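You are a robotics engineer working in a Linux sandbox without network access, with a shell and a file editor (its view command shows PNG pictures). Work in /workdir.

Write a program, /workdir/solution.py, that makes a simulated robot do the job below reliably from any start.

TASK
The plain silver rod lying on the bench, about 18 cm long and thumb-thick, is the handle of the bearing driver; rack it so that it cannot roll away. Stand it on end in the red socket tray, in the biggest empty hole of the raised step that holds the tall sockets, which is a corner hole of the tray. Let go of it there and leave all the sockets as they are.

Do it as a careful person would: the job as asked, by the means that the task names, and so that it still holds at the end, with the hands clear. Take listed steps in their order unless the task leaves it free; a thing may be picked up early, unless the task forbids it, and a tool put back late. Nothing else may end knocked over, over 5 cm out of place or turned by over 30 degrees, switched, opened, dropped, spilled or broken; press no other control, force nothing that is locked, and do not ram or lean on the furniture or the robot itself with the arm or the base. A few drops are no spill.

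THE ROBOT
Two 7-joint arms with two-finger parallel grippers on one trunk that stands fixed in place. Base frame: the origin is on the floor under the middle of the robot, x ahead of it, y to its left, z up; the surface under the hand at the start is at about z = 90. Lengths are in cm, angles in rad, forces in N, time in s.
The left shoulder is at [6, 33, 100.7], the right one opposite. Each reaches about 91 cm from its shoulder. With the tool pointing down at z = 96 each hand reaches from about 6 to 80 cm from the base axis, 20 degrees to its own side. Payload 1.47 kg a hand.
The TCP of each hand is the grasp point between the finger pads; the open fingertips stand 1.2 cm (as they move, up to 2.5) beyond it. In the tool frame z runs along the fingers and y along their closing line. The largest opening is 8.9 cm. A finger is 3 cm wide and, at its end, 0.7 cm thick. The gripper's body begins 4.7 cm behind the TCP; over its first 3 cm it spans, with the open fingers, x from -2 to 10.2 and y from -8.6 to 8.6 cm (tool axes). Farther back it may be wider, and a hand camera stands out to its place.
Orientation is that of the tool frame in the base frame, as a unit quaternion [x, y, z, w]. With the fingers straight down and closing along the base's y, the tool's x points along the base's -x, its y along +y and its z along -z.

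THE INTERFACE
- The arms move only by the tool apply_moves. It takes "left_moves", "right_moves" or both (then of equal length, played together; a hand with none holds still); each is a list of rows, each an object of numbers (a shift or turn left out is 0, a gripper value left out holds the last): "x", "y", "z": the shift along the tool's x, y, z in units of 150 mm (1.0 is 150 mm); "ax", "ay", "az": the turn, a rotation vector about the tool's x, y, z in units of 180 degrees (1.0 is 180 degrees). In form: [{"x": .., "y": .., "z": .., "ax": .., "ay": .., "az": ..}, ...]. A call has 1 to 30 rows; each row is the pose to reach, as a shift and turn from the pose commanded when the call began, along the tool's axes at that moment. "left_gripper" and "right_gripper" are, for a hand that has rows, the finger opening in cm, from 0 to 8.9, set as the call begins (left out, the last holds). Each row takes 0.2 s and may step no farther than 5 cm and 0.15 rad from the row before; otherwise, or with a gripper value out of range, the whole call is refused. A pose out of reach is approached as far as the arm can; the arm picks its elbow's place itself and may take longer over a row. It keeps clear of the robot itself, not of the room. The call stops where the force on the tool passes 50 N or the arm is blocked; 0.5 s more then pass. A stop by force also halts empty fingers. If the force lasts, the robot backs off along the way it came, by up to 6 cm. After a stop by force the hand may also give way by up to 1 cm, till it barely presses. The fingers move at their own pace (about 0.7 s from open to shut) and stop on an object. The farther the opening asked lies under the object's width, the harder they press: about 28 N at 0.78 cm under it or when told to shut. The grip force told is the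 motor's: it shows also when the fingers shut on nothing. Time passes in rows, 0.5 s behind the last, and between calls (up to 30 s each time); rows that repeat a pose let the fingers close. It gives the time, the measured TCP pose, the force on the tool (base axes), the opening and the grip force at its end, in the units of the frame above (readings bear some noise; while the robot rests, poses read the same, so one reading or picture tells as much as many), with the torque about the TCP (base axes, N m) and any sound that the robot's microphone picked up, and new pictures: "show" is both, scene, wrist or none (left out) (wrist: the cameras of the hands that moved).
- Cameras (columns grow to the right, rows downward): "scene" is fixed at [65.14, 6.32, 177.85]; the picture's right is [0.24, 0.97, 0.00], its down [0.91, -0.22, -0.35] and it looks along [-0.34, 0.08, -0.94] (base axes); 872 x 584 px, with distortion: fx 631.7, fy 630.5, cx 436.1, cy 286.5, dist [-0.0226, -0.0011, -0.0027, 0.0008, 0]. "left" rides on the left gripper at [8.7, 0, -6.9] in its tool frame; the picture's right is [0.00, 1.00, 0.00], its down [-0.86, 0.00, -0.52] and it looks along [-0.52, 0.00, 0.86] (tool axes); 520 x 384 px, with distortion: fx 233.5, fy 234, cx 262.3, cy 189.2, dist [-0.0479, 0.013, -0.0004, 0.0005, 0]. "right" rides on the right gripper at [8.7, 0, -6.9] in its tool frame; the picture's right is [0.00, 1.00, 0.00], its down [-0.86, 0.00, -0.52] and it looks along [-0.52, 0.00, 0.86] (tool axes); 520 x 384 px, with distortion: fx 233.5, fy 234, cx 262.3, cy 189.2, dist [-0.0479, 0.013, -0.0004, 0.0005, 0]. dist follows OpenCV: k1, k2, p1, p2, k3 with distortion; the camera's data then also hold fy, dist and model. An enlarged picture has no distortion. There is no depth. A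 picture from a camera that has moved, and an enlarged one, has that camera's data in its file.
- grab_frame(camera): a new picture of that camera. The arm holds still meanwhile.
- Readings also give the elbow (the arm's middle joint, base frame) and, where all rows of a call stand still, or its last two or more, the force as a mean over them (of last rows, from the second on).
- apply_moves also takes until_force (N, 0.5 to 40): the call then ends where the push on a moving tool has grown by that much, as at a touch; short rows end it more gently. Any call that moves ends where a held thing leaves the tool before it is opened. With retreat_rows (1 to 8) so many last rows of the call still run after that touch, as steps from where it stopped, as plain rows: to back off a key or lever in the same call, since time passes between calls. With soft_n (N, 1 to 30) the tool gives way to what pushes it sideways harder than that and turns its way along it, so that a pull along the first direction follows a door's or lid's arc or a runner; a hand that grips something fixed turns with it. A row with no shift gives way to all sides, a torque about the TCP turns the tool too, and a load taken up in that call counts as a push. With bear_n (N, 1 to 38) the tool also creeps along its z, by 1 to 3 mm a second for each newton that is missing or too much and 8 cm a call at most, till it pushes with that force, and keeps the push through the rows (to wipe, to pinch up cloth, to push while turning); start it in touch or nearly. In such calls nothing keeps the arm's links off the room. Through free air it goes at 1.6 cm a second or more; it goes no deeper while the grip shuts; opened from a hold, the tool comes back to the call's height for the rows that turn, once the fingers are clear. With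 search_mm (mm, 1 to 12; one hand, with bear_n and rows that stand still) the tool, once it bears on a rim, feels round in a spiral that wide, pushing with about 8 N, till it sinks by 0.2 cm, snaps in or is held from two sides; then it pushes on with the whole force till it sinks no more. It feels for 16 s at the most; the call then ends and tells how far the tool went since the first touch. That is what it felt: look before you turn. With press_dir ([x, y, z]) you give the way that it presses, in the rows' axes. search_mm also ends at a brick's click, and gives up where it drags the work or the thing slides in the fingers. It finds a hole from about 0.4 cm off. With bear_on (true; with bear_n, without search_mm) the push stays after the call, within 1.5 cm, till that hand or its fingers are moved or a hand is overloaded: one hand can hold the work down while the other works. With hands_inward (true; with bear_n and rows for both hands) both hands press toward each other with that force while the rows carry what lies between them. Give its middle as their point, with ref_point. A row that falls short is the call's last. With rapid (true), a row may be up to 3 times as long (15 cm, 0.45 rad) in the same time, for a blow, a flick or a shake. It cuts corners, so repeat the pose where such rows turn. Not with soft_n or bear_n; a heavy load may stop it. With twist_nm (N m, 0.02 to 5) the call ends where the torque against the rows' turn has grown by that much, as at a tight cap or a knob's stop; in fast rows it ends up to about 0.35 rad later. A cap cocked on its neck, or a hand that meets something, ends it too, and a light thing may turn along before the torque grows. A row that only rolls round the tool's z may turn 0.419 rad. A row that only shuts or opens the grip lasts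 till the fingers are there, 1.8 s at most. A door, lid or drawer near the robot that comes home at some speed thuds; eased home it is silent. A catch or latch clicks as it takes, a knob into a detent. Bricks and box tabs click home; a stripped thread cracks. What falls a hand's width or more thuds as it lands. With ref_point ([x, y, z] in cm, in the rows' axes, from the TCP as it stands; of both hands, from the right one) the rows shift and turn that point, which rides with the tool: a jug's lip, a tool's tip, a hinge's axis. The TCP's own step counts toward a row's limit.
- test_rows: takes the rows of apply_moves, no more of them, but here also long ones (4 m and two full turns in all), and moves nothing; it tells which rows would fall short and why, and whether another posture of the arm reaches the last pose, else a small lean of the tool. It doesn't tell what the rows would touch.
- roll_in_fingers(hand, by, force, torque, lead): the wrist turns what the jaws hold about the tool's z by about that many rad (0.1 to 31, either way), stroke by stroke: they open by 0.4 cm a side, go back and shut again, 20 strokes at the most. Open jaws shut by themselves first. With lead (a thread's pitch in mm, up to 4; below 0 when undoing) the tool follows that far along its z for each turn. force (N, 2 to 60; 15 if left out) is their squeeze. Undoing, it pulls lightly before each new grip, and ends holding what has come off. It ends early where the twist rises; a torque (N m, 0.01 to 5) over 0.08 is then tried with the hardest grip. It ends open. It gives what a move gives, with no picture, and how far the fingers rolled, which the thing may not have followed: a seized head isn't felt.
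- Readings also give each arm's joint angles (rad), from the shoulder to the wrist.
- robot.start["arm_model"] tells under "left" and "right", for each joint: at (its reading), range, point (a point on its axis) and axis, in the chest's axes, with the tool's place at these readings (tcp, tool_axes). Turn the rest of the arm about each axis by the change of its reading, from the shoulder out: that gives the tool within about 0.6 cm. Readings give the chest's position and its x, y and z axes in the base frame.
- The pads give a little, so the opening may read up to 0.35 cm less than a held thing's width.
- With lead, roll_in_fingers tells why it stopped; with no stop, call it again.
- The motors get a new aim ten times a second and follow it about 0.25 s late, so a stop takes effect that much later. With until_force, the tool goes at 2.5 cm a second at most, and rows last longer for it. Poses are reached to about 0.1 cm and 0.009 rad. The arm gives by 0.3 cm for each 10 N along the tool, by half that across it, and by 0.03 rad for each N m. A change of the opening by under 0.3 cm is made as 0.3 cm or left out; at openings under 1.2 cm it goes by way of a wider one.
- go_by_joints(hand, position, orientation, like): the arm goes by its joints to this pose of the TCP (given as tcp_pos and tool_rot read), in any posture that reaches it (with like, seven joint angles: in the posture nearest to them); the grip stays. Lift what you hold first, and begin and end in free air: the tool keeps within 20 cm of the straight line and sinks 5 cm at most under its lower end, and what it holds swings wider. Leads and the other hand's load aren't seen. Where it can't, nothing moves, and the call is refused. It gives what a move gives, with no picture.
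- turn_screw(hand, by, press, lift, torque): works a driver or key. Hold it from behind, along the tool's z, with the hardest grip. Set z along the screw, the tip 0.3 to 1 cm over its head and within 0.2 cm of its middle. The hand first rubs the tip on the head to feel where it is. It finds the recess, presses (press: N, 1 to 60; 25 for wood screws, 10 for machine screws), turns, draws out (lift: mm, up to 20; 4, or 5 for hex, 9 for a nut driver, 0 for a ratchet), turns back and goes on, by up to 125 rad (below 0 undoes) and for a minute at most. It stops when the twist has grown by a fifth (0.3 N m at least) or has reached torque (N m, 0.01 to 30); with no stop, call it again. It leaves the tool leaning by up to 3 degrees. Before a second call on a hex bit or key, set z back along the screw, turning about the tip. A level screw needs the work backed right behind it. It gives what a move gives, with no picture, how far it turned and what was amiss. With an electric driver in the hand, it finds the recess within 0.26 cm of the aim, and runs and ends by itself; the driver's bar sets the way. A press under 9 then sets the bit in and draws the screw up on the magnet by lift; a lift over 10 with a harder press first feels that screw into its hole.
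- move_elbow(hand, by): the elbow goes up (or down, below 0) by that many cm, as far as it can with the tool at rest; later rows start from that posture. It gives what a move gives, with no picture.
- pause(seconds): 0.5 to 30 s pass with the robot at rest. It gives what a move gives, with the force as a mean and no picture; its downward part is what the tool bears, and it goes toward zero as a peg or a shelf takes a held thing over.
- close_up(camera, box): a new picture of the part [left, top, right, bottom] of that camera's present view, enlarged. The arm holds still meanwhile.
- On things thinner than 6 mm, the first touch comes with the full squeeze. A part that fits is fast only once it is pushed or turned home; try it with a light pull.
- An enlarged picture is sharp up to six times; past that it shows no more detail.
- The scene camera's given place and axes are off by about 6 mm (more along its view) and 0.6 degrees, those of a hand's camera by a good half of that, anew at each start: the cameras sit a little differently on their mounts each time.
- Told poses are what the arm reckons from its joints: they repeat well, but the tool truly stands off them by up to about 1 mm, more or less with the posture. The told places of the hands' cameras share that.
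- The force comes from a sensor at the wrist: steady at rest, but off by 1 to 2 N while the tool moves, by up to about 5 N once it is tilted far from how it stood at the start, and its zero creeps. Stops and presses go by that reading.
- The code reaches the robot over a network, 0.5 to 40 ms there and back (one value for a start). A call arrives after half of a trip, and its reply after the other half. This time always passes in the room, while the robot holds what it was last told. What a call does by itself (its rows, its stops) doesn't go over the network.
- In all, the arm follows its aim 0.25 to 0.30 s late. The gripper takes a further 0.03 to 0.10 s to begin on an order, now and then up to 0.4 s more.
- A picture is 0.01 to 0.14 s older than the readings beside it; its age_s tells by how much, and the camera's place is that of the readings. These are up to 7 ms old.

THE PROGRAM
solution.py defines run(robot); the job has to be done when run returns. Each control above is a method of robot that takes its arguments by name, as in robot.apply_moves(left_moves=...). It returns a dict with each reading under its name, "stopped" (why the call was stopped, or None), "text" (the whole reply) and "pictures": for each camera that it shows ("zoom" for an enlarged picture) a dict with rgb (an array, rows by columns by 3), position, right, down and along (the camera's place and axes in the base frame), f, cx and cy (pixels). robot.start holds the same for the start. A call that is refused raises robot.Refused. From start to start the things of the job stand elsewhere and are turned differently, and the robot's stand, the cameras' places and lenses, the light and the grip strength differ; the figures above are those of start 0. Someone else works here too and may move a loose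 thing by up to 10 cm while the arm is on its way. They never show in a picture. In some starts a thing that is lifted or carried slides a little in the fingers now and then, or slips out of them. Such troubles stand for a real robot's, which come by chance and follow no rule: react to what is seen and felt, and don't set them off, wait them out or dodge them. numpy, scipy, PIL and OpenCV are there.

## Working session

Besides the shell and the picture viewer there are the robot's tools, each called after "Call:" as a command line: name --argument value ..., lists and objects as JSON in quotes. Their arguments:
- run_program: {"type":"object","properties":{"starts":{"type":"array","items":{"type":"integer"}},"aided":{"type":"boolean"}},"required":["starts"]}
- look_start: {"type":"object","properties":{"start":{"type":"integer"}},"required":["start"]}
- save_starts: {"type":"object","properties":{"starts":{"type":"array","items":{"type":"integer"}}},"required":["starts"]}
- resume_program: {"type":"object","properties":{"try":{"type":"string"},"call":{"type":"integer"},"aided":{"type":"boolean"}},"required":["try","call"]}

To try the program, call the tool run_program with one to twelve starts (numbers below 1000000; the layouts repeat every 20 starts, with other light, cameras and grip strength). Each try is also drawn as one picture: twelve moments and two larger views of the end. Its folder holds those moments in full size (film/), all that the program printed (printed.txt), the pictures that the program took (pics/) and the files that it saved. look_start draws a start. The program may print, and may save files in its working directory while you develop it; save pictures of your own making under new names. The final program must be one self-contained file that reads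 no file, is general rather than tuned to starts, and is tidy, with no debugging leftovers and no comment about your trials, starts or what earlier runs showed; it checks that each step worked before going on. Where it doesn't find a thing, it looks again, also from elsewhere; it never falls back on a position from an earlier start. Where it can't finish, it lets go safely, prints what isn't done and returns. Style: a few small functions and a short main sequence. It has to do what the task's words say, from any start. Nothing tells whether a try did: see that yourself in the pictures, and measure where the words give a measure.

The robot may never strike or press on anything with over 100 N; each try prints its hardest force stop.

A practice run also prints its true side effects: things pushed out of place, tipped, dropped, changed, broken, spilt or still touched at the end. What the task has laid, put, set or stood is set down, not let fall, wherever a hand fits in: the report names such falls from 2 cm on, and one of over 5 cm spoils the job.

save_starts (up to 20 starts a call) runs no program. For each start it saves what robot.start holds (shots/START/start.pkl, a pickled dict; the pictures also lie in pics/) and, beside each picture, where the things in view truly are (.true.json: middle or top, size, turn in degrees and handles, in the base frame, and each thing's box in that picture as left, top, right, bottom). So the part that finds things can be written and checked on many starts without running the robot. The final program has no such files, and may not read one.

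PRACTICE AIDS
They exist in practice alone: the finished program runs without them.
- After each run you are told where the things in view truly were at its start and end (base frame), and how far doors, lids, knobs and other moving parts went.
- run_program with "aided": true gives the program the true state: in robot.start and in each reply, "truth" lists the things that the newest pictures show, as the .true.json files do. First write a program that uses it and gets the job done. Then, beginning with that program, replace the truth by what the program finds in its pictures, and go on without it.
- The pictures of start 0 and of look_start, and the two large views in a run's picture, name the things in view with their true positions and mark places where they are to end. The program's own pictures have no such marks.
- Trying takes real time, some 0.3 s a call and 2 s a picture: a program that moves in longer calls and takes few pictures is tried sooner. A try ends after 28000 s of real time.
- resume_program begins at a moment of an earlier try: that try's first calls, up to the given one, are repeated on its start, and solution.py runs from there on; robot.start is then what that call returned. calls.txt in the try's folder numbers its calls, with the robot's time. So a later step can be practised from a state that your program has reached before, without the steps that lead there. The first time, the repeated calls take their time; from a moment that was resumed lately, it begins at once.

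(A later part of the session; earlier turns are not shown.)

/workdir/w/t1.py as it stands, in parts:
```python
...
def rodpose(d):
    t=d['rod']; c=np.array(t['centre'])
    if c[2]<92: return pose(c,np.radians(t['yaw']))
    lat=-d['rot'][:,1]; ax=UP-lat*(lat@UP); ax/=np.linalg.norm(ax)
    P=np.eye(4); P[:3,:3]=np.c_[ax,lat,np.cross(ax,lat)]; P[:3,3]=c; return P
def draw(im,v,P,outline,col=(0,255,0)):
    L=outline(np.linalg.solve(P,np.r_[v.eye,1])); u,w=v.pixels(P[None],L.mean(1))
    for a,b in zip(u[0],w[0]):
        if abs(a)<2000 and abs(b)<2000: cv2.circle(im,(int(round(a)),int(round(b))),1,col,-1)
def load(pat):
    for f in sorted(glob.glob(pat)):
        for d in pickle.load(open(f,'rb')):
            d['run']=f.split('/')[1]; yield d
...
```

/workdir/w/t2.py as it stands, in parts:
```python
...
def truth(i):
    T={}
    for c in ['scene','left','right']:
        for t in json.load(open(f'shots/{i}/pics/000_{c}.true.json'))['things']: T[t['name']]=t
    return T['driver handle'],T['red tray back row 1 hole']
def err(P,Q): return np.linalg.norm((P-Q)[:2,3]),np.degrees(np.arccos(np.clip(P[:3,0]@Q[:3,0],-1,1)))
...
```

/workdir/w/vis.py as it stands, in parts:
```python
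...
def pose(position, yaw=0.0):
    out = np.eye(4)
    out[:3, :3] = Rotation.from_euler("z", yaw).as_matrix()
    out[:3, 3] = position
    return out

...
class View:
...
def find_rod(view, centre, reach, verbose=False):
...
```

```bash
cd /workdir && ls -la . w runs | head -100 && cat w/vis.py
```

```text
.:
total 32
drwxr-xr-x  7 agent agent 4096 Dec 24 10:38 .
drwxr-xr-x 22 root  root  4096 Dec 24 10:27 ..
drwxr-xr-x  2 agent agent 4096 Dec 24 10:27 pics
drwxr-xr-x 22 agent agent 4096 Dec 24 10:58 runs
drwxr-xr-x 42 agent agent 4096 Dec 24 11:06 shots
-rw-r--r--  1 agent agent 3884 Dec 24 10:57 solution.py
drwxr-xr-x  3 agent agent 4096 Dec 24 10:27 start0
drwxr-xr-x  2 agent agent 4096 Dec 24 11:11 w

runs:
total 88
drwxr-xr-x 22 agent agent 4096 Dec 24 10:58 .
drwxr-xr-x  7 agent agent 4096 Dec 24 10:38 ..
drwxr-xr-x  4 agent agent 4096 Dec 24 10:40 002_start0
drwxr-xr-x  4 agent agent 4096 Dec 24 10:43 003_start0
drwxr-xr-x  4 agent agent 4096 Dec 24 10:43 003_start1
drwxr-xr-x  4 agent agent 4096 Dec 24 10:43 003_start2
drwxr-xr-x  4 agent agent 4096 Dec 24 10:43 003_start4
drwxr-xr-x  4 agent agent 4096 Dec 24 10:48 004_start11
drwxr-xr-x  4 agent agent 4096 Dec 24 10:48 004_start13
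drwxr-xr-x  4 agent agent 4096 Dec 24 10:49 004_start16
drwxr-xr-x  4 agent agent 4096 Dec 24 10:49 004_start2
drwxr-xr-x  4 agent agent 4096 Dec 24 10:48 004_start3
drwxr-xr-x  4 agent agent 4096 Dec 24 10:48 004_start5
drwxr-xr-x  4 agent agent 4096 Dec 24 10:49 004_start7
drwxr-xr-x  4 agent agent 4096 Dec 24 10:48 004_start9
drwxr-xr-x  4 agent agent 4096 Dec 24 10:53 005_start13
drwxr-xr-x  4 agent agent 4096 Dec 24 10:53 005_start16
drwxr-xr-x  4 agent agent 4096 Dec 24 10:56 006_start13
drwxr-xr-x  4 agent agent 4096 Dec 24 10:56 006_start16
drwxr-xr-x  4 agent agent 4096 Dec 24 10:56 006_start2
drwxr-xr-x  4 agent agent 4096 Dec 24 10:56 006_start9
drwxr-xr-x  4 agent agent 4096 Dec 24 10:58 007_start8

w:
total 27552
drwxr-xr-x 2 agent agent     4096 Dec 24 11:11 .
drwxr-xr-x 7 agent agent     4096 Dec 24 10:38 ..
-rw-r--r-- 1 agent agent   910842 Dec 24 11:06 a.png
-rw-r--r-- 1 agent agent     1409 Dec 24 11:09 cal.py
-rw-r--r-- 1 agent agent     2360 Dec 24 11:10 cal2.py
-rw-r--r-- 1 agent agent     6080 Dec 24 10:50 collect1.py
-rw-r--r-- 1 agent agent     1761 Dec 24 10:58 geo.py
-rw-r--r-- 1 agent agent  5014109 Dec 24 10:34 m0.png
-rw-r--r-- 1 agent agent  5191581 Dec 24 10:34 m1.png
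-rw-r--r-- 1 agent agent  5138689 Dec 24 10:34 m2.png
-rw-r--r-- 1 agent agent  1679161 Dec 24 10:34 m3.png
-rw-r--r-- 1 agent agent      621 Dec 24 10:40 mont.py
-rw-r--r-- 1 agent agent     1465 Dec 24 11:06 t1.py
-rw-r--r-- 1 agent agent     1172 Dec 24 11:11 t2.py
-rw-r--r-- 1 agent agent      921 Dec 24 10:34 tr.py
-rw-r--r-- 1 agent agent 10214602 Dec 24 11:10 traycal.pkl
-rw-r--r-- 1 agent agent     7806 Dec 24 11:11 vis.py
import cv2
import numpy as np
from scipy.spatial.transform import Rotation

UP = np.array([0.0, 0.0, 1.0])
BENCH = 90.0
ROD_PROFILE = np.array([[-9.2, 1.19], [5.5, 1.19], [7.34, 0.845], [7.34, 0.47], [9.2, 0.47]])
HOLES = np.array([[0, 0, 0, 1.82], [3.82, 0, 0, 1.76], [7.48, -0.05, 0, 1.64], [10.8, -0.2, 0, 1.42],
                  [-0.99, 3.87, -2.15, 0.88], [20.75, 3.46, -2.2, 1.48], [24.2, 3.27, -2.2, 1.7], [27.98, 3.19, -2.2, 1.79], [31.99, 2.94, -2.2, 1.87]])
EDGES = np.array([[-1.5, -2.42, 0, 11, -2.42, 0], [-2.06, -2, 0, -2.06, 2, 0], [-2.08, 2.8, -2.25, -2.08, 5.2, -2.25],
                  [-1.5, 5.8, -3.35, 33, 5.8, -3.35], [34.1, 1, -2.3, 34.1, 5, -2.3]])
CELL = 0.3

def pose(position, yaw=0.0):
    out = np.eye(4)
    out[:3, :3] = Rotation.from_euler("z", yaw).as_matrix()
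    out[:3, 3] = position
    return out

def nudges(steps):
    out = np.tile(np.eye(4), (len(steps), 1, 1))
    out[:, :3, :3] = Rotation.from_rotvec(np.c_[np.zeros(len(steps)), steps[:, 3:]]).as_matrix()
    out[:, :3, 3] = steps[:, :3]
    return out

def blur(image, sigma):
    return cv2.GaussianBlur(image, (0, 0), sigma)

class View:
    def __init__(self, picture):
        lens = np.array([[picture["f"], 0, picture["cx"]], [0, picture.get("fy", picture["f"]), picture["cy"]], [0, 0, 1]])
        size = picture["rgb"].shape[1::-1]
        maps = cv2.initUndistortRectifyMap(lens, np.array(picture.get("dist", np.zeros(5)), float), None, lens, size, cv2.CV_32FC1)
        self.rgb = cv2.remap(picture["rgb"], *maps, cv2.INTER_LINEAR, borderMode=cv2.BORDER_REPLICATE).astype(np.float32)
        self.eye = np.array(picture["position"], float)
        axes = np.array([picture["right"], picture["down"], picture["along"]])
        self.matrix = lens @ np.c_[axes, -axes @ self.eye]
        r, g, b = cv2.split(blur(self.rgb, 1.0))
        self.red = np.clip((r - np.maximum(g, 0.8*b) - 1.0*np.maximum(g - b, 0)) / (r + 20) * 6 - 0.6, 0, 1)
        self.edges = [self.edge_field(s) for s in (3.0, 1.6, 0.9)]

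    def edge_field(self, sigma):
        smooth = blur(np.log(self.rgb + 25), min(sigma, 1.2))
        gx, gy = cv2.Sobel(smooth, -1, 1, 0, scale=1/8), cv2.Sobel(smooth, -1, 0, 1, scale=1/8)
        xx, yy, xy = (gx*gx).sum(2), (gy*gy).sum(2), (gx*gy).sum(2)
        size = np.sqrt(xx + yy) + 1e-9
        scale = size * (size + blur(size, 3.0)*2 + 0.01)
        field = np.dstack([(yy - xx) / scale, -2*xy / scale]) * 2
        return blur(field, sigma) * np.sqrt(sigma) if sigma > 1 else field

    def pixels(self, poses, points):
        p = (self.matrix @ poses).astype(np.float32) @ np.c_[points, np.ones(len(points))].T.astype(np.float32)
        depth = np.maximum(p[:, 2], 0.01)
        return p[:, 0] / depth, p[:, 1] / depth

    def support(self, field, poses, strokes):
        n = len(strokes)
        u, v = self.pixels(poses, strokes.transpose(1, 0, 2).reshape(-1, 3))
        du, dv = u[:, n:] - u[:, :n], v[:, n:] - v[:, :n]
        seen = cv2.remap(field, u[:, :n] + du/2, v[:, :n] + dv/2, cv2.INTER_LINEAR)
        return (seen[..., 0]*(du*du - dv*dv) + seen[..., 1]*2*du*dv) / (du*du + dv*dv + 1e-6)

def strokes(points):
    points = np.asarray(points, float)
    return np.stack([points[:-1], points[1:]], 1)

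def rod_outline(eye):
    dist, turn = np.hypot(eye[1], eye[2]), np.arctan2(eye[2], eye[1])
    def ring(s, r, a):
        return np.stack(np.broadcast_arrays(s, r*np.cos(turn + a), r*np.sin(turn + a)), -1)
    parts = []
    for (s0, r0), (s1, r1), n in zip(ROD_PROFILE[[0, 1, 3]], ROD_PROFILE[[1, 2, 4]], (17, 5, 6)):
        a = np.arccos(np.clip((r0 + (r1 - r0)/(s1 - s0)*(eye[0] - s0))/dist, -0.9, 0.9))
        parts += [strokes(ring(np.linspace(s0, s1, n), np.linspace(r0, r1, n), side*a)) for side in (1, -1)]
    for k, facing, n in ((0, -1, 11), (2, 1, 9), (4, 1, 7)):
        s, r = ROD_PROFILE[k]
        arc = np.linspace(-1.3, 1.3, n)
        parts.append(strokes(ring(s, r, arc)))
        if k == 4 and eye[0] > s + 0.5: parts.append(strokes(ring(s, r, np.pi + arc)))
        if k == 2 and eye[0] > s + 0.5: parts += [strokes(ring(s, r, side*np.linspace(1.7, 2.45, 4))) for side in (1, -1)]
    return np.concatenate(parts)

def tray_outline(eye):
    a = np.linspace(0, 2*np.pi, 17)
    parts = [strokes(np.c_[x + r*np.cos(a), y + r*np.sin(a), z + 0*a]) for x, y, z, r in HOLES]
    parts += [strokes(np.linspace(e[:3], e[3:], 9)) for e in EDGES]
    return np.concatenate(parts)

def fit(view, outline, guess, spread, count=400, gate=None):
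    rng = np.random.default_rng(0)
    steps = rng.uniform(-1, 1, (count, 5)) * spread
    steps[0] = 0
    lines = outline(np.linalg.solve(guess, np.r_[view.eye, 1]))
    fields = view.edges if gate is None else [f*gate[..., None] for f in view.edges]
    jitter = np.minimum(np.array(spread)/3, [0.25, 0.15, 0.2, 0.025, 0.015]) + np.array([0.05, 0.03, 0.05, 0.004, 0.003])
    for level in (0, 0, 0, 1, 1, 1, 2, 2, 2, 2):
        score = view.support(fields[level], guess @ nudges(steps), lines).mean(1)
        order = np.argsort(-score)[:24]
        kept = steps[order]
        pairs = rng.integers(0, len(kept), (3, 300))
        steps = np.r_[kept, kept[pairs[0]] + rng.normal(size=(300, 5))*jitter*rng.uniform(0, 1, (300, 1)) + 0.4*(kept[pairs[1]] - kept[pairs[2]])*(rng.random((300, 1)) < 0.5)]
        jitter = jitter*0.8
    return guess @ nudges(kept[:1])[0], float(score.max())

def candidates(view, image, rate, centre, reach, angles, keep):
    size = int(2*reach/CELL)
    cells = np.array([[CELL, 0, -reach], [0, CELL, -reach], [0, 0, 0], [0, 0, 1]])
    found = []
    for angle in angles:
        grid = pose(centre, angle) @ cells
        rating = rate(cv2.warpPerspective(image, view.matrix @ grid, (size, size), flags=cv2.INTER_LINEAR | cv2.WARP_INVERSE_MAP))
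        for _ in range(keep):
            _, top, _, cell = cv2.minMaxLoc(rating)
            found.append((top, pose((grid @ [*cell, 1])[:3], angle)))
            cv2.circle(rating, cell, int(6/CELL), -9, -1)
    found.sort(key=lambda f: -f[0])
    best = []
    for top, at in found:
        if len(best) < keep and all(np.linalg.norm(at[:3, 3] - b[:3, 3]) > 7 or at[:3,0] @ b[:3,0] < -0.9 for _, b in best):
            best.append((top, at))
    return best

def rate_streak(plan):
    patch = cv2.blur(plan, (7, 3))
    ridge = np.clip(patch - np.maximum(np.roll(patch, 7, 0), np.roll(patch, -7, 0)), -0.3, 0.5)
    ridge[cv2.erode(plan, np.ones((15, 3))) == 0] = 0
    beyond = np.maximum(cv2.blur(ridge, (11, 1)), 0)
    return cv2.blur(ridge, (57, 1)) - 0.3*(np.roll(beyond, 40, 1) + np.roll(beyond, -40, 1))

FLIP = pose([0, 0, 0], np.pi)

def find_rod(view, centre, reach, verbose=False):
    bright = np.log(blur(view.rgb, 0.8).min(2) + 20)
    fits = []
    for streak, at in candidates(view, bright, rate_streak, [*centre[:2], BENCH + 1.5], reach, np.radians(range(0, 180, 3)), 3):
        at[2, 3] = BENCH + 1.2
        for guess in (at, at @ FLIP):
            rod, edge = fit(view, rod_outline, guess, [1.5, 0.8, 0.2, 0.0, 0.06], 1500)
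            fits.append((streak, edge, rod))
    return fits

def rate_tray(plan):
    def box(x0, x1, y0, y1):
        return cv2.boxFilter(plan, -1, (int((x1-x0)/CELL), int((y1-y0)/CELL)), anchor=(int(-x0/CELL), int(-y0/CELL)), normalize=False, borderType=cv2.BORDER_CONSTANT)
    return (2.5*box(-2, 34, -2.4, 5.8) - 1.5*box(-4, 36, -4.4, 7.8)) * CELL**2 / 295

def find_tray(view, centre, reach):
    fits = []
    gate = cv2.dilate(view.red, np.ones((7, 7)))
    for red, at in candidates(view, view.red - 0.1, rate_tray, [*centre[:2], BENCH + 2.5], reach, np.radians(range(0, 360, 4)), 2):
        at[2, 3] = BENCH + 3.8
        tray, edge = fit(view, tray_outline, at, [2.5, 2, 0.4, 0.0, 0.08], 4000, gate)
        fits.append((red, edge, tray))
    return fits
```

```bash
cd /workdir && cat w/collect1.py && cat w/t1.py && cat w/t2.py && cat w/mont.py
```

```text
import numpy as np
from scipy.spatial.transform import Rotation as Rot

SHOULDER = {"left": np.array([6., 33.]), "right": np.array([6., -33.])}
SIDE = {"left": 1, "right": -1}
UP = np.array([0., 0., 1.])

def wrap(a): return (a + np.pi) % (2*np.pi) - np.pi
def unit(a): return np.array([np.cos(a), np.sin(a), 0.])
def frame(yaw, pitch):
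    return Rot.from_euler("ZYX", [yaw, -pitch, np.pi]).as_matrix()

class Arm:
    def __init__(s, robot, name, last):
        s.robot, s.name, s.last = robot, name, last
    def get(s, k): return np.array(s.last[f"{s.name}_{k}"])
    @property
    def pos(s): return s.get("tcp_pos")
    @property
    def rot(s): return Rot.from_quat(s.get("tool_rot")).as_matrix()
    def bearing(s, p):
        d = np.array(p[:2]) - SHOULDER[s.name]
        return np.arctan2(d[1], d[0])
    def angles(s):
        R = s.rot
        yaw = np.arctan2(R[0,1], -R[1,1])
        near = s.bearing(s.pos) + SIDE[s.name]*s.get("joint angles")[6]
        yaw = near + wrap(yaw - near)
        return yaw, np.arctan2(R[:,2] @ unit(yaw), -R[2,2])
    def rows(s, poses):
        p0, R0 = s.pos, s.rot
        out = []
        for p, R in poses:
            v = np.r_[R0.T @ (p - p0)/15, Rot.from_matrix(R0.T @ R).as_rotvec()/np.pi]
            out.append(dict(zip(("x","y","z","ax","ay","az"), map(float, v))))
        return out
    def go(s, pos, yaw=None, pitch=None, grip=None, step=4.0, turn=0.13, **kw):
        a0 = np.array(s.angles()); p0 = s.pos
        a1 = np.array([a0[0] if yaw is None else yaw, a0[1] if pitch is None else pitch])
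        n = int(max(np.linalg.norm(pos - p0)/step, np.linalg.norm(a1-a0)/turn)) + 1
        path = [(p0 + (pos-p0)*t, frame(*(a0 + (a1-a0)*t))) for t in np.arange(1, n+1)/n]
        for k in range(0, n, 22):
            args = {f"{s.name}_moves": s.rows(path[k:k+22]), **kw}
            if grip is not None: args[f"{s.name}_gripper"] = grip
            r = s.robot.apply_moves(**args)
            s.last.update(r)
            if r["stopped"]: log("STOP", r["stopped"]); break
        log(s.name, "t", r["t"], "go", np.round(pos,2), np.round(np.degrees(a1)), "err", np.round(s.pos-pos,2), np.round(np.degrees(s.angles()-a1),1), "q", s.get("joint angles"), "F", s.get("contact_force"), s.get("torque"), "w", s.get("gripper_width"), s.get("gripper_force"))
        return r

def thing(r, name):
    for t in r["truth"] if isinstance(r["truth"], list) else r["truth"]["things"]:
        if name in t["name"]: return t


LOG = open("log.txt", "w")
def log(*a): print(*a, file=LOG, flush=True)


import pickle
DATA = []
def inhand(arm, r, tag):
    t = thing(r, "handle")
    if t: log("   IN", tag, np.round(arm.rot.T @ (np.array(t["centre"]) - arm.pos), 2), t["centre"], t["yaw"], t["tilt"], t["foot_top_z"], t["size"])
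    else: log("   IN", tag, None)
    for cam, p in r.get("pictures", {}).items():
        DATA.append(dict(tag=tag, cam=cam, pic=p, rod=t, hole=thing(r, "hole"), pos=arm.pos, rot=arm.rot, arm=arm.name))

def attempt(robot, last, rod, hole, first):
    c = np.array(rod["centre"])
    name = min(SHOULDER, key=lambda n: np.linalg.norm(c[:2]-SHOULDER[n]))
    arm = Arm(robot, name, last); other = Arm(robot, "left" if name == "right" else "right", last)
    other.go(np.array([32, 45*SIDE[other.name], 120.]))
    th = np.radians(15)
    for attempt in range(4):
        c = np.array(rod["centre"]); yaw = np.radians(rod["yaw"])
        b = arm.bearing(c); yaw = b + wrap(yaw-b); u = unit(yaw)
        g = c + 1.2*u; g[2] = 93.0
        if attempt == 0:
            a0 = np.array(arm.angles())
            r = robot.test_rows(**{name + "_moves": arm.rows([(arm.pos + (g-arm.pos)*t, frame(*(a0 + (np.array([yaw, -th])-a0)*t))) for t in np.arange(1, 9)/8])})
            log("TEST", {k: v for k, v in r.items() if k != "truth"})
        moved = False
        for h in (15, 4, 0):
            r = arm.go(g + h*UP, yaw, -th if h < 10 else 0, grip=6.0, show="wrist", **({"until_force": 6} if h < 3 else {}))
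            inhand(arm, r, f"h{h}")
            rod = thing(r, "handle") or thing(robot.grab_frame(camera="scene"), "handle")
            if np.linalg.norm(np.array(rod["centre"]) - c) > 0.5:
                log("MOVED at h", h, c, rod); moved = True
                arm.go(g + 10*UP)
                rod = thing(robot.pause(seconds=1.5), "handle") or rod
                break
        if not moved: break
    r = arm.go(g, yaw, -th, grip=0, show="wrist"); inhand(arm, r, "shut")
    b = arm.bearing(hole)
    stage = hole - 12*unit(b) - 7*unit(b + np.pi/2); stage[2] = 106.5
    mid = stage - 4*unit(b); mid[2] = 98
    for tag, p, y, pitch in (("lift", g + 3*UP, yaw, -th), ("mid", mid, b, 0), ("stage", stage, b, np.pi/2 - th)):
        r = arm.go(p, y, pitch, show="wrist" if tag == "stage" else "none"); inhand(arm, r, tag)
        if arm.get("gripper_width") < 1.5 or r["stopped"]:
            r = robot.pause(seconds=2); log(r["text"][-200:]); inhand(arm, r, "dropped")
            arm.go(arm.pos + (112 - arm.pos[2])*UP, None, 0, grip=8.9, show="both")
            r = robot.grab_frame(camera="scene"); inhand(arm, r, "after")
            return thing(r, "handle")
    if first: inhand(arm, robot.close_up(camera=name, box=[60, 20, 460, 340]), "zoom")
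    for k in range(2):
        t = thing(r, "handle")
        off = np.array(t["centre"]) - arm.pos
        top = hole - off + (9.2 + 3.4 + 1.5)*UP
        r = arm.go(top, show="wrist"); inhand(arm, r, "top")
        if np.linalg.norm(np.array(thing(r, "handle")["centre"])[:2] - hole[:2]) < 0.3: break
    r = arm.go(top - 6*UP, step=0.5, until_force=5, show="wrist"); inhand(arm, r, "down")
    r = arm.go(arm.pos, grip=5)
    r = arm.go(arm.pos - 9*unit(b) + 4*UP, step=2, show="wrist"); inhand(arm, r, "end")

def run(robot):
    last = dict(robot.start)
    rod = thing(robot.start, "handle"); hole = np.array(thing(robot.start, "hole")["top"])
    try:
        for k in range(3):
            rod = attempt(robot, last, rod, hole, k == 0)
            if rod is None: break
    finally:
        pickle.dump(DATA, open("data.pkl", "wb"))
import sys,pickle,glob,time; sys.path.insert(0,'w')
from vis import *
def rodpose(d):
    t=d['rod']; c=np.array(t['centre'])
    if c[2]<92: return pose(c,np.radians(t['yaw']))
    lat=-d['rot'][:,1]; ax=UP-lat*(lat@UP); ax/=np.linalg.norm(ax)
    P=np.eye(4); P[:3,:3]=np.c_[ax,lat,np.cross(ax,lat)]; P[:3,3]=c; return P
def draw(im,v,P,outline,col=(0,255,0)):
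    L=outline(np.linalg.solve(P,np.r_[v.eye,1])); u,w=v.pixels(P[None],L.mean(1))
    for a,b in zip(u[0],w[0]):
        if abs(a)<2000 and abs(b)<2000: cv2.circle(im,(int(round(a)),int(round(b))),1,col,-1)
def load(pat):
    for f in sorted(glob.glob(pat)):
        for d in pickle.load(open(f,'rb')):
            d['run']=f.split('/')[1]; yield d
if __name__=='__main__':
  ims=[]
  for d in load('runs/004_*/data.pkl'):
    if d['cam'] in('scene','zoom') or d['cam']!=d['arm'] or d['tag'] in('after','down'): continue
    t0=time.process_time(); v=View(d['pic']); P=rodpose(d)
    Q,s=fit(v,rod_outline,P,[.8,.6,.6,.03,.03],2000)
    E=np.linalg.solve(P,Q); bot=E@[-9.2,0,0,1]-[-9.2,0,0,1]
    print(d['run'][4:],d['tag'],'%.2f'%s,np.round(E[:3,3],2),np.round(np.degrees(E[1:3,0]),1),np.round(bot[:3],2)) if d['run'][9:] in('5','11','7','3') else 0
    if d['tag'] in('h0','stage','top') and d['run'][9:] in('5','11','3'):
        im=v.rgb[...,::-1].astype(np.uint8).copy(); draw(im,v,Q,rod_outline); ims.append(im[:,180:345])
  print(time.process_time()-t0)
  cv2.imwrite('w/a.png',np.hstack(ims))
import sys,json; sys.path.insert(0,'w')
from t1 import *
def truth(i):
    T={}
    for c in ['scene','left','right']:
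        for t in json.load(open(f'shots/{i}/pics/000_{c}.true.json'))['things']: T[t['name']]=t
    return T['driver handle'],T['red tray back row 1 hole']
def err(P,Q): return np.linalg.norm((P-Q)[:2,3]),np.degrees(np.arccos(np.clip(P[:3,0]@Q[:3,0],-1,1)))
if __name__=='__main__':
  for i in range(40):
    s=pickle.load(open(f'shots/{i}/start.pkl','rb')); rod,hole=truth(i)
    P=pose(rod['centre'],np.radians(rod['yaw'])); H=pose(hole['top'],np.radians(75))
    v=View(s['pictures']['scene']); t0=time.process_time()
    F=find_rod(v,[55,0],75); out=''
    good=[f for f in F if err(f[2],P)[0]<3 and err(f[2],P)[1]<10]; flip=[f for f in F if err(f[2],P)[0]<3 and err(f[2],P)[1]>170]; bad=[f for f in F if err(f[2],P)[0]>=3]
    key=lambda f:f[0]+f[1]
    for G in (good,flip,bad): out+=('%.2f %.2f'%max(G,key=key)[:2] if G else '   -     ')+' | '
    if good: out+='%.1f %.0f'%err(good[0][2],P)
    F=find_tray(v,[55,0],75)
    print(i,out,'  T',' | '.join('%.2f %.2f %.1f %.0f'%(f[0],f[1],*err(f[2],H)) for f in F))
  print(time.process_time()-t0)
import sys,cv2,numpy as np
out=sys.argv[1]; cols=int(sys.argv[2]); W=int(sys.argv[3]); ims=[]
for f in sys.argv[4:]:
    im=cv2.imread(f); h=int(W*384/520); s=min(W/im.shape[1],h/im.shape[0])
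    im=cv2.resize(im,None,fx=s,fy=s,interpolation=cv2.INTER_AREA if s<1 else cv2.INTER_CUBIC)
    c=np.zeros((h,W,3),np.uint8); c[:im.shape[0],:im.shape[1]]=im[:h,:W]
    p=f.split('/'); cv2.putText(c,(p[1] if len(p)>2 else '')+' '+p[-1][:-4],(3,12),0,0.42,(0,255,255),1); ims.append(c)
while len(ims)%cols: ims.append(np.zeros_like(ims[0]))
cv2.imwrite(out,np.vstack([np.hstack(ims[i:i+cols]) for i in range(0,len(ims),cols)]))
```

```bash
cd /workdir && python w/mont.py w/a.png 2 800 shots/10/pics/000_scene.png shots/15/pics/000_scene.png shots/19/pics/000_scene.png shots/7/pics/000_scene.png && python w/t2.py
```

```text
0 0.44 0.51 | 0.44 0.31 | 0.48 0.36 | 1.4 2   T 0.49 0.79 1.6 0 | 0.49 0.45 32.4 179
1 0.49 0.55 | 0.49 0.44 | 0.44 0.37 | 0.3 0   T 0.43 0.77 0.4 1 | 0.43 0.51 32.1 179
2 0.47 0.52 | 0.47 0.43 | 0.48 0.37 | 0.8 3   T 0.52 0.74 0.6 1 | 0.51 0.40 32.5 179
3 0.47 0.55 | 0.47 0.46 | 0.25 0.40 | 1.7 1   T 0.21 0.46 1.6 0 | 0.21 0.30 33.3 179
4 0.47 0.45 | 0.47 0.34 | 0.50 0.42 | 1.3 0   T 0.63 0.72 0.7 1 | 0.63 0.42 32.5 180
5 0.48 0.43 | 0.48 0.37 | 0.47 0.32 | 0.6 0   T 0.38 0.59 0.7 1 | 0.37 0.36 32.7 179
6 0.43 0.40 | 0.43 0.37 | 0.34 0.30 | 0.9 1   T 0.29 0.49 1.2 1 | 0.28 0.35 32.8 180
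7 0.48 0.41 | 0.48 0.40 | 0.25 0.32 | 0.3 2   T 0.18 0.41 0.7 0 | 0.17 0.26 32.1 178
8 0.50 0.39 | 0.50 0.38 | 0.43 0.34 | 0.6 3   T 0.32 0.61 0.8 1 | 0.31 0.50 32.2 179
9 0.50 0.45 | 0.50 0.40 | 0.45 0.39 | 0.9 2   T 0.58 0.85 1.1 0 | 0.58 0.39 31.7 180
10 0.49 0.34 | 0.49 0.36 | 0.28 0.19 | 2.3 0   T 0.17 0.36 1.2 1 | 0.17 0.22 33.0 179
11 0.49 0.36 | 0.49 0.35 | 0.32 0.35 | 1.5 5   T 0.15 0.38 1.3 1 | 0.15 0.24 33.5 179
12 0.50 0.46 | 0.50 0.40 | 0.45 0.33 | 1.2 1   T 0.50 0.85 0.5 0 | 0.50 0.55 31.9 180
13 0.50 0.40 | 0.50 0.32 | 0.45 0.40 | 1.2 1   T 0.59 0.81 2.1 0 | 0.58 0.45 32.0 180
14 0.48 0.49 | 0.48 0.39 | 0.43 0.37 | 1.1 3   T 0.59 0.76 1.2 1 | 0.58 0.35 32.8 180
15 0.49 0.35 | 0.49 0.39 | 0.49 0.33 | 2.5 2   T 0.61 0.74 2.1 1 | 0.61 0.34 30.7 180
16 0.49 0.48 |    -      | 0.49 0.33 | 1.4 1   T 0.47 0.83 1.3 0 | 0.46 0.46 31.5 180
17 0.48 0.50 | 0.48 0.40 | 0.48 0.36 | 0.5 2   T 0.50 0.72 0.1 1 | 0.50 0.45 31.9 180
18 0.48 0.38 |    -      | 0.48 0.38 | 2.1 2   T 0.29 0.49 2.0 1 | 0.28 0.37 33.5 180
19 0.50 0.30 | 0.50 0.35 | 0.45 0.39 | 0.3 5   T 0.35 0.51 0.5 0 | 0.34 0.35 32.1 178
20 0.49 0.48 | 0.49 0.30 | 0.48 0.40 | 0.6 2   T 0.48 0.78 0.5 1 | 0.48 0.63 31.6 178
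21 0.50 0.50 | 0.50 0.41 | 0.46 0.39 | 0.3 0   T 0.54 0.83 0.6 0 | 0.54 0.41 31.2 178
22 0.45 0.46 | 0.45 0.45 | 0.49 0.37 | 0.8 3   T 0.53 0.83 0.5 0 | 0.53 0.44 32.5 179
23 0.50 0.51 | 0.50 0.40 | 0.43 0.35 | 0.8 2   T 0.48 0.74 0.6 1 | 0.48 0.49 32.2 179
24 0.45 0.41 | 0.45 0.35 | 0.41 0.39 | 1.4 0   T 0.57 0.40 32.8 179 | 0.57 0.72 1.0 1
25 0.47 0.52 | 0.47 0.44 | 0.47 0.27 | 0.9 2   T 0.52 0.86 1.0 0 | 0.52 0.41 30.7 179
26 0.49 0.42 | 0.49 0.41 | 0.45 0.38 | 2.4 0   T 0.45 0.81 2.1 1 | 0.45 0.51 33.4 180
27 0.48 0.38 | 0.48 0.35 | 0.49 0.38 | 1.8 0   T 0.34 0.60 1.3 0 | 0.34 0.39 30.6 180
28 0.50 0.38 | 0.50 0.36 | 0.48 0.33 | 1.2 2   T 0.53 0.76 0.8 0 | 0.53 0.44 32.2 179
29 0.50 0.51 | 0.50 0.45 | 0.49 0.29 | 1.0 1   T 0.66 0.73 1.3 1 | 0.66 0.36 31.9 177
30 0.50 0.34 | 0.50 0.30 | 0.44 0.37 | 1.0 3   T 0.60 0.74 0.7 1 | 0.60 0.38 32.2 179
31 0.50 0.43 | 0.50 0.35 | 0.41 0.34 | 1.2 3   T 0.43 0.58 1.0 1 | 0.43 0.35 33.0 180
32 0.49 0.43 | 0.49 0.38 | 0.37 0.37 | 0.4 1   T 0.60 0.80 1.0 1 | 0.60 0.41 30.8 179
33 0.50 0.48 | 0.50 0.34 | 0.40 0.34 | 0.8 1   T 0.29 0.51 0.6 0 | 0.28 0.35 31.6 179
34 0.44 0.47 | 0.44 0.41 | 0.48 0.38 | 1.1 1   T 0.50 0.82 0.9 1 | 0.50 0.41 32.2 179
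35 0.47 0.44 | 0.47 0.40 | 0.47 0.33 | 1.0 1   T 0.39 0.66 0.9 1 | 0.39 0.37 32.0 180
36 0.50 0.47 | 0.50 0.39 | 0.29 0.30 | 0.1 1   T 0.53 0.67 0.1 1 | 0.53 0.41 33.2 179
37 0.50 0.48 | 0.50 0.40 | 0.48 0.37 | 0.9 2   T 0.54 0.81 0.6 0 | 0.54 0.45 31.5 180
38 0.49 0.36 | 0.49 0.37 | 0.46 0.36 | 1.1 1   T 0.50 0.80 0.5 1 | 0.50 0.49 31.7 180
39 0.50 0.36 | 0.50 0.34 | 0.43 0.39 | 1.3 1   T 0.48 0.74 1.3 0 | 0.48 0.54 31.7 178
1.1641062829999953
```

View /workdir/w/a.png

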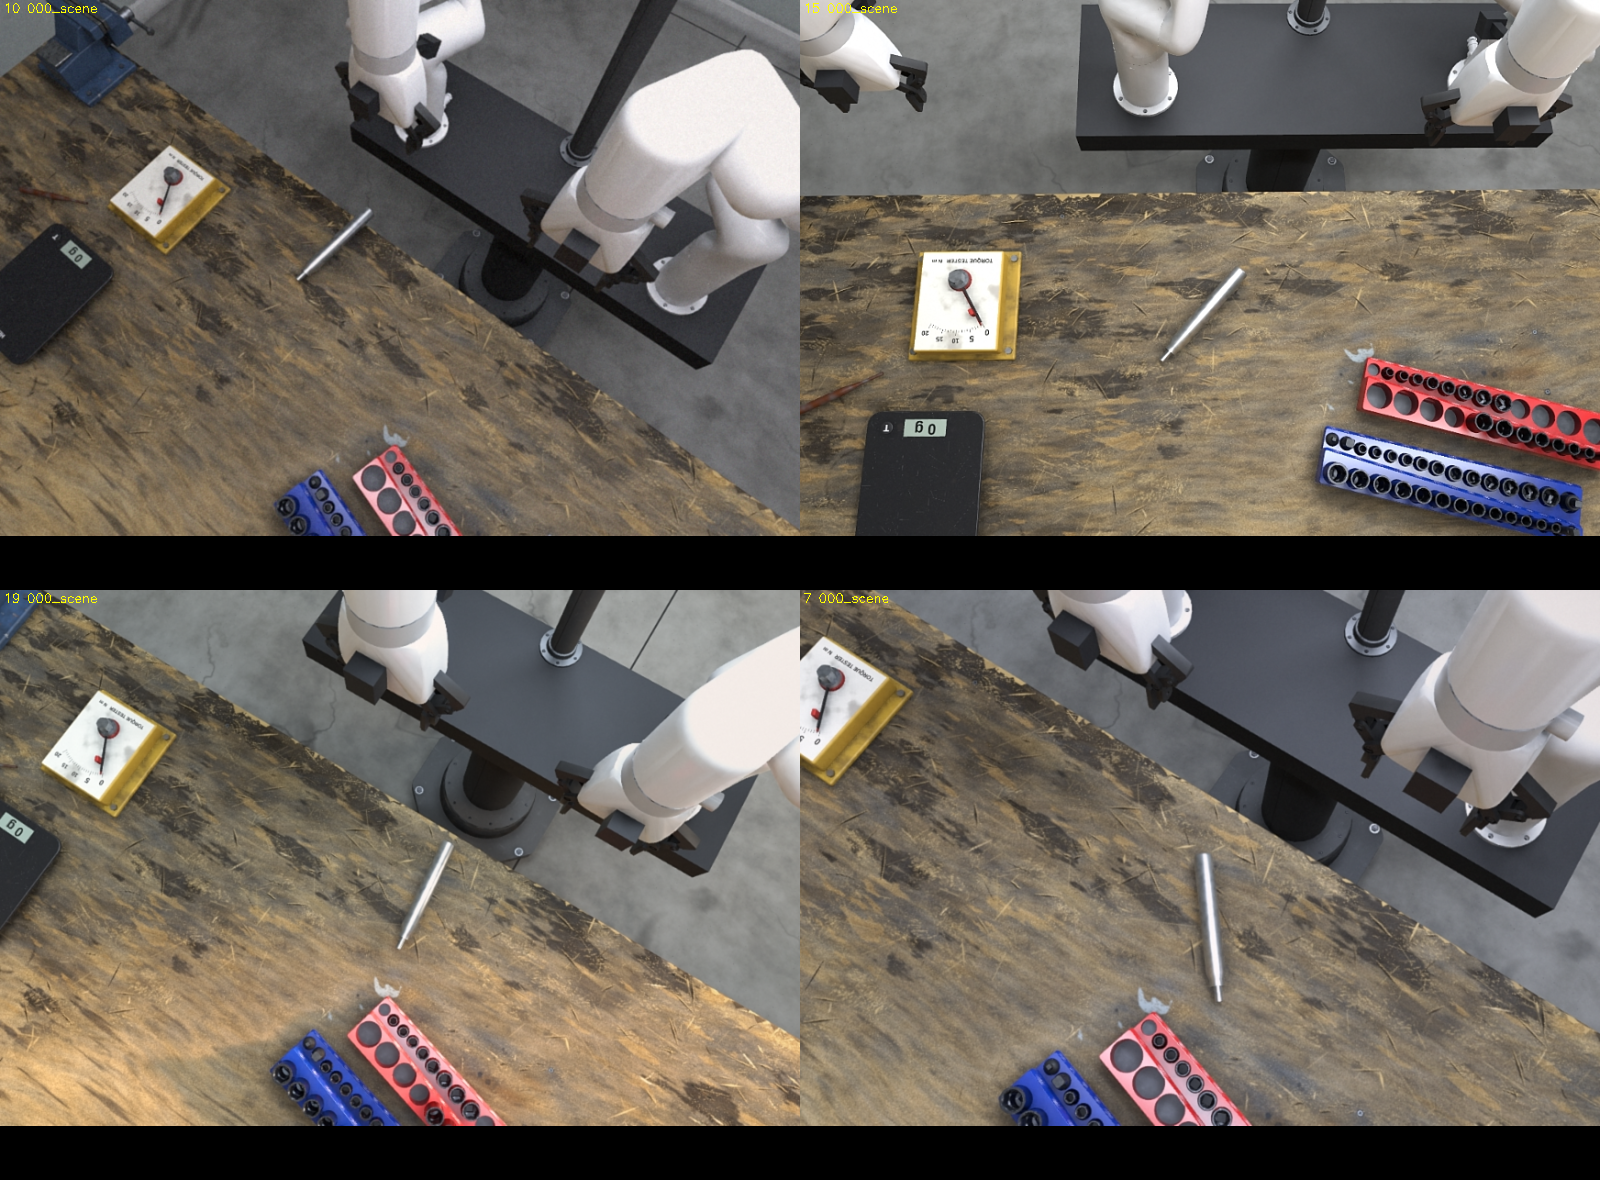

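```bash
cd /workdir && cat > w/t3.py <<'E'
import sys,json; sys.path.insert(0,'w')
from t2 import *
ims=[]
for i in range(0,40):
    s=pickle.load(open(f'shots/{i}/start.pkl','rb')); rod,hole=truth(i)
    P=pose(rod['centre'],np.radians(rod['yaw']))
    v=View(s['pictures']['scene'])
    F=find_rod(v,[55,0],75)
    bad=[f for f in F if err(f[2],P)[0]>=3]
    f=max(bad,key=lambda f:f[0]+f[1])
    cells=np.array([[.15,0,-15],[0,.15,-6],[0,0,0],[0,0,1]])
    im=cv2.warpPerspective(v.rgb,v.matrix@f[2]@cells,(200,80),flags=cv2.INTER_LINEAR|cv2.WARP_INVERSE_MAP)[...,::-1].astype(np.uint8).copy()
    cv2.putText(im,'%d %.2f %.2f %d,%d'%(i,f[0],f[1],*f[2][:2,3]),(2,10),0,.4,(0,255,255),1)
    ims.append(im)
cv2.imwrite('w/a.png',np.vstack([np.hstack(ims[i:i+5]) for i in range(0,40,5)]))
E
python w/t3.py
```

```text
(no output)
```

View /workdir/w/a.png

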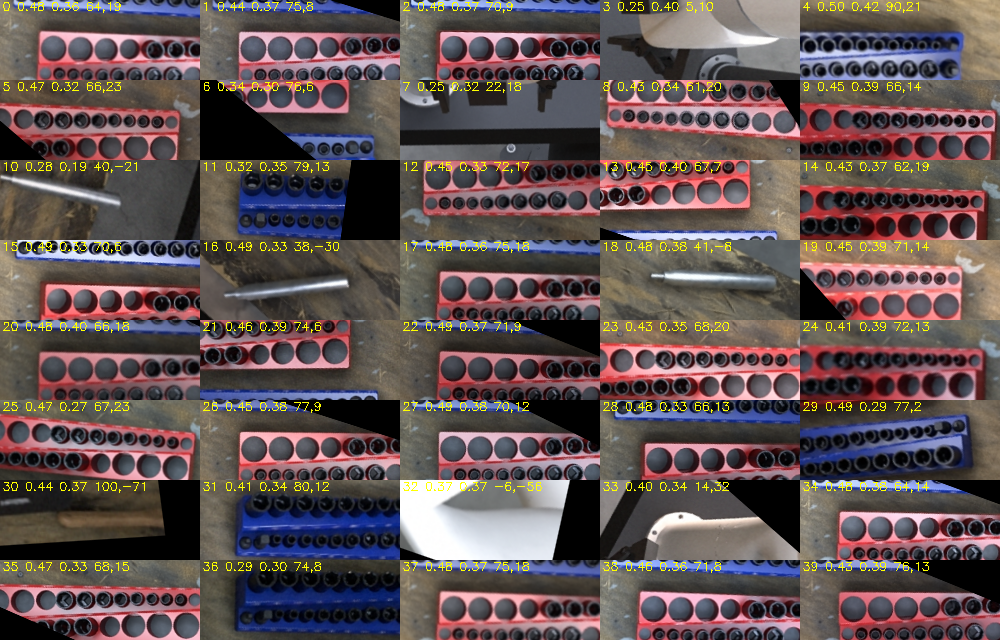

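```bash
cd /workdir && cat > w/t4.py <<'E'
import sys,json; sys.path.insert(0,'w')
from t2 import *
ims=[]
for d in list(load('runs/004_*/data.pkl'))+list(load('runs/007_*/data.pkl')):
    if d['cam']!=d['arm'] or d['tag'] not in('stage','top'): continue
    v=View(d['pic']); P=rodpose(d); H=pose(d['hole']['top'],np.radians(75))
    Q,s=fit(v,rod_outline,P,[.8,.6,.6,.03,.03],2000)
    gate = cv2.dilate(v.red, np.ones((7, 7)))
    T,st=fit(v,tray_outline,H,[2.5,2.5,.6,0,.05],4000,gate)
    fe=((Q-P)@[-9.2,0,0,1])[:3]; he=(T-H)[:3,3]
    Rz=pose([0,0,0],np.arctan2(d['rot'][1,2],d['rot'][0,2]))[:3,:3]
    print(d['run'][4:],d['tag'],d['arm'],'%.2f %.2f'%(s,st),'foot',np.round(fe@Rz,2),'hole',np.round(he@Rz,2),'rel',np.round((he-fe)@Rz,2),'tilt',d['rod']['tilt'], np.round(np.degrees(T[2,:2]),1))
    im=v.rgb[...,::-1].astype(np.uint8).copy(); draw(im,v,Q,rod_outline); draw(im,v,T,tray_outline,(255,255,0)); ims.append(im)
cv2.imwrite('w/a.png',np.vstack([np.hstack(ims[i:i+3]) for i in range(0,6,3)]))
E
python w/t4.py
```

```text
start11 stage right 0.66 0.42 foot [0.56 0.17 0.1 ] hole [2.6  1.03 1.13] rel [2.04 0.86 1.03] tilt 90 [-0.7  0. ]
start11 top right 0.60 0.30 foot [0.48 0.2  0.24] hole [1.01 0.3  0.56] rel [0.54 0.1  0.32] tilt 90 [ 0.5 -0. ]
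start2 stage right 0.69 0.38 foot [0.48 0.11 0.45] hole [3.73 1.41 0.83] rel [3.25 1.3  0.38] tilt 90 [-0.6  0. ]
start2 top right 0.64 0.26 foot [0.42 0.15 0.69] hole [ 2.92  1.83 -0.11] rel [ 2.5   1.67 -0.8 ] tilt 90 [-0.7  0. ]
start3 stage left 0.46 0.25 foot [-0.52  0.06  0.42] hole [1.59 1.98 1.25] rel [2.11 1.92 0.83] tilt 90 [0. 0.]
start3 top left 0.59 0.13 foot [-0.33  0.61  0.44] hole [0.15 0.6  1.22] rel [ 0.48 -0.01  0.78] tilt 90 [ 0.1 -0. ]
start5 stage right 0.64 0.39 foot [ 0.08 -0.05  0.08] hole [2.25 0.8  0.92] rel [2.17 0.85 0.84] tilt 90 [-0.4  0. ]
start5 top right 0.55 0.35 foot [-0.12 -0.06 -0.01] hole [0.33 0.07 0.53] rel [0.45 0.13 0.54] tilt 90 [ 0.4 -0. ]
start7 stage left 0.58 0.26 foot [0.02 0.2  0.  ] hole [1.8  1.2  1.02] rel [1.78 1.01 1.02] tilt 90 [0.1 0. ]
start7 top left 0.67 0.11 foot [-0.05  0.2  -0.21] hole [0.52 0.07 0.54] rel [ 0.57 -0.13  0.75] tilt 90 [ 0.2 -0. ]
start9 stage right 0.67 0.39 foot [0.31 0.27 0.04] hole [2.9  1.34 0.73] rel [2.59 1.06 0.7 ] tilt 90 [-1.1  0. ]
start9 top right 0.67 0.30 foot [0.21 0.31 0.07] hole [0.79 0.33 0.25] rel [0.57 0.02 0.18] tilt 90 [ 0.3 -0. ]
```

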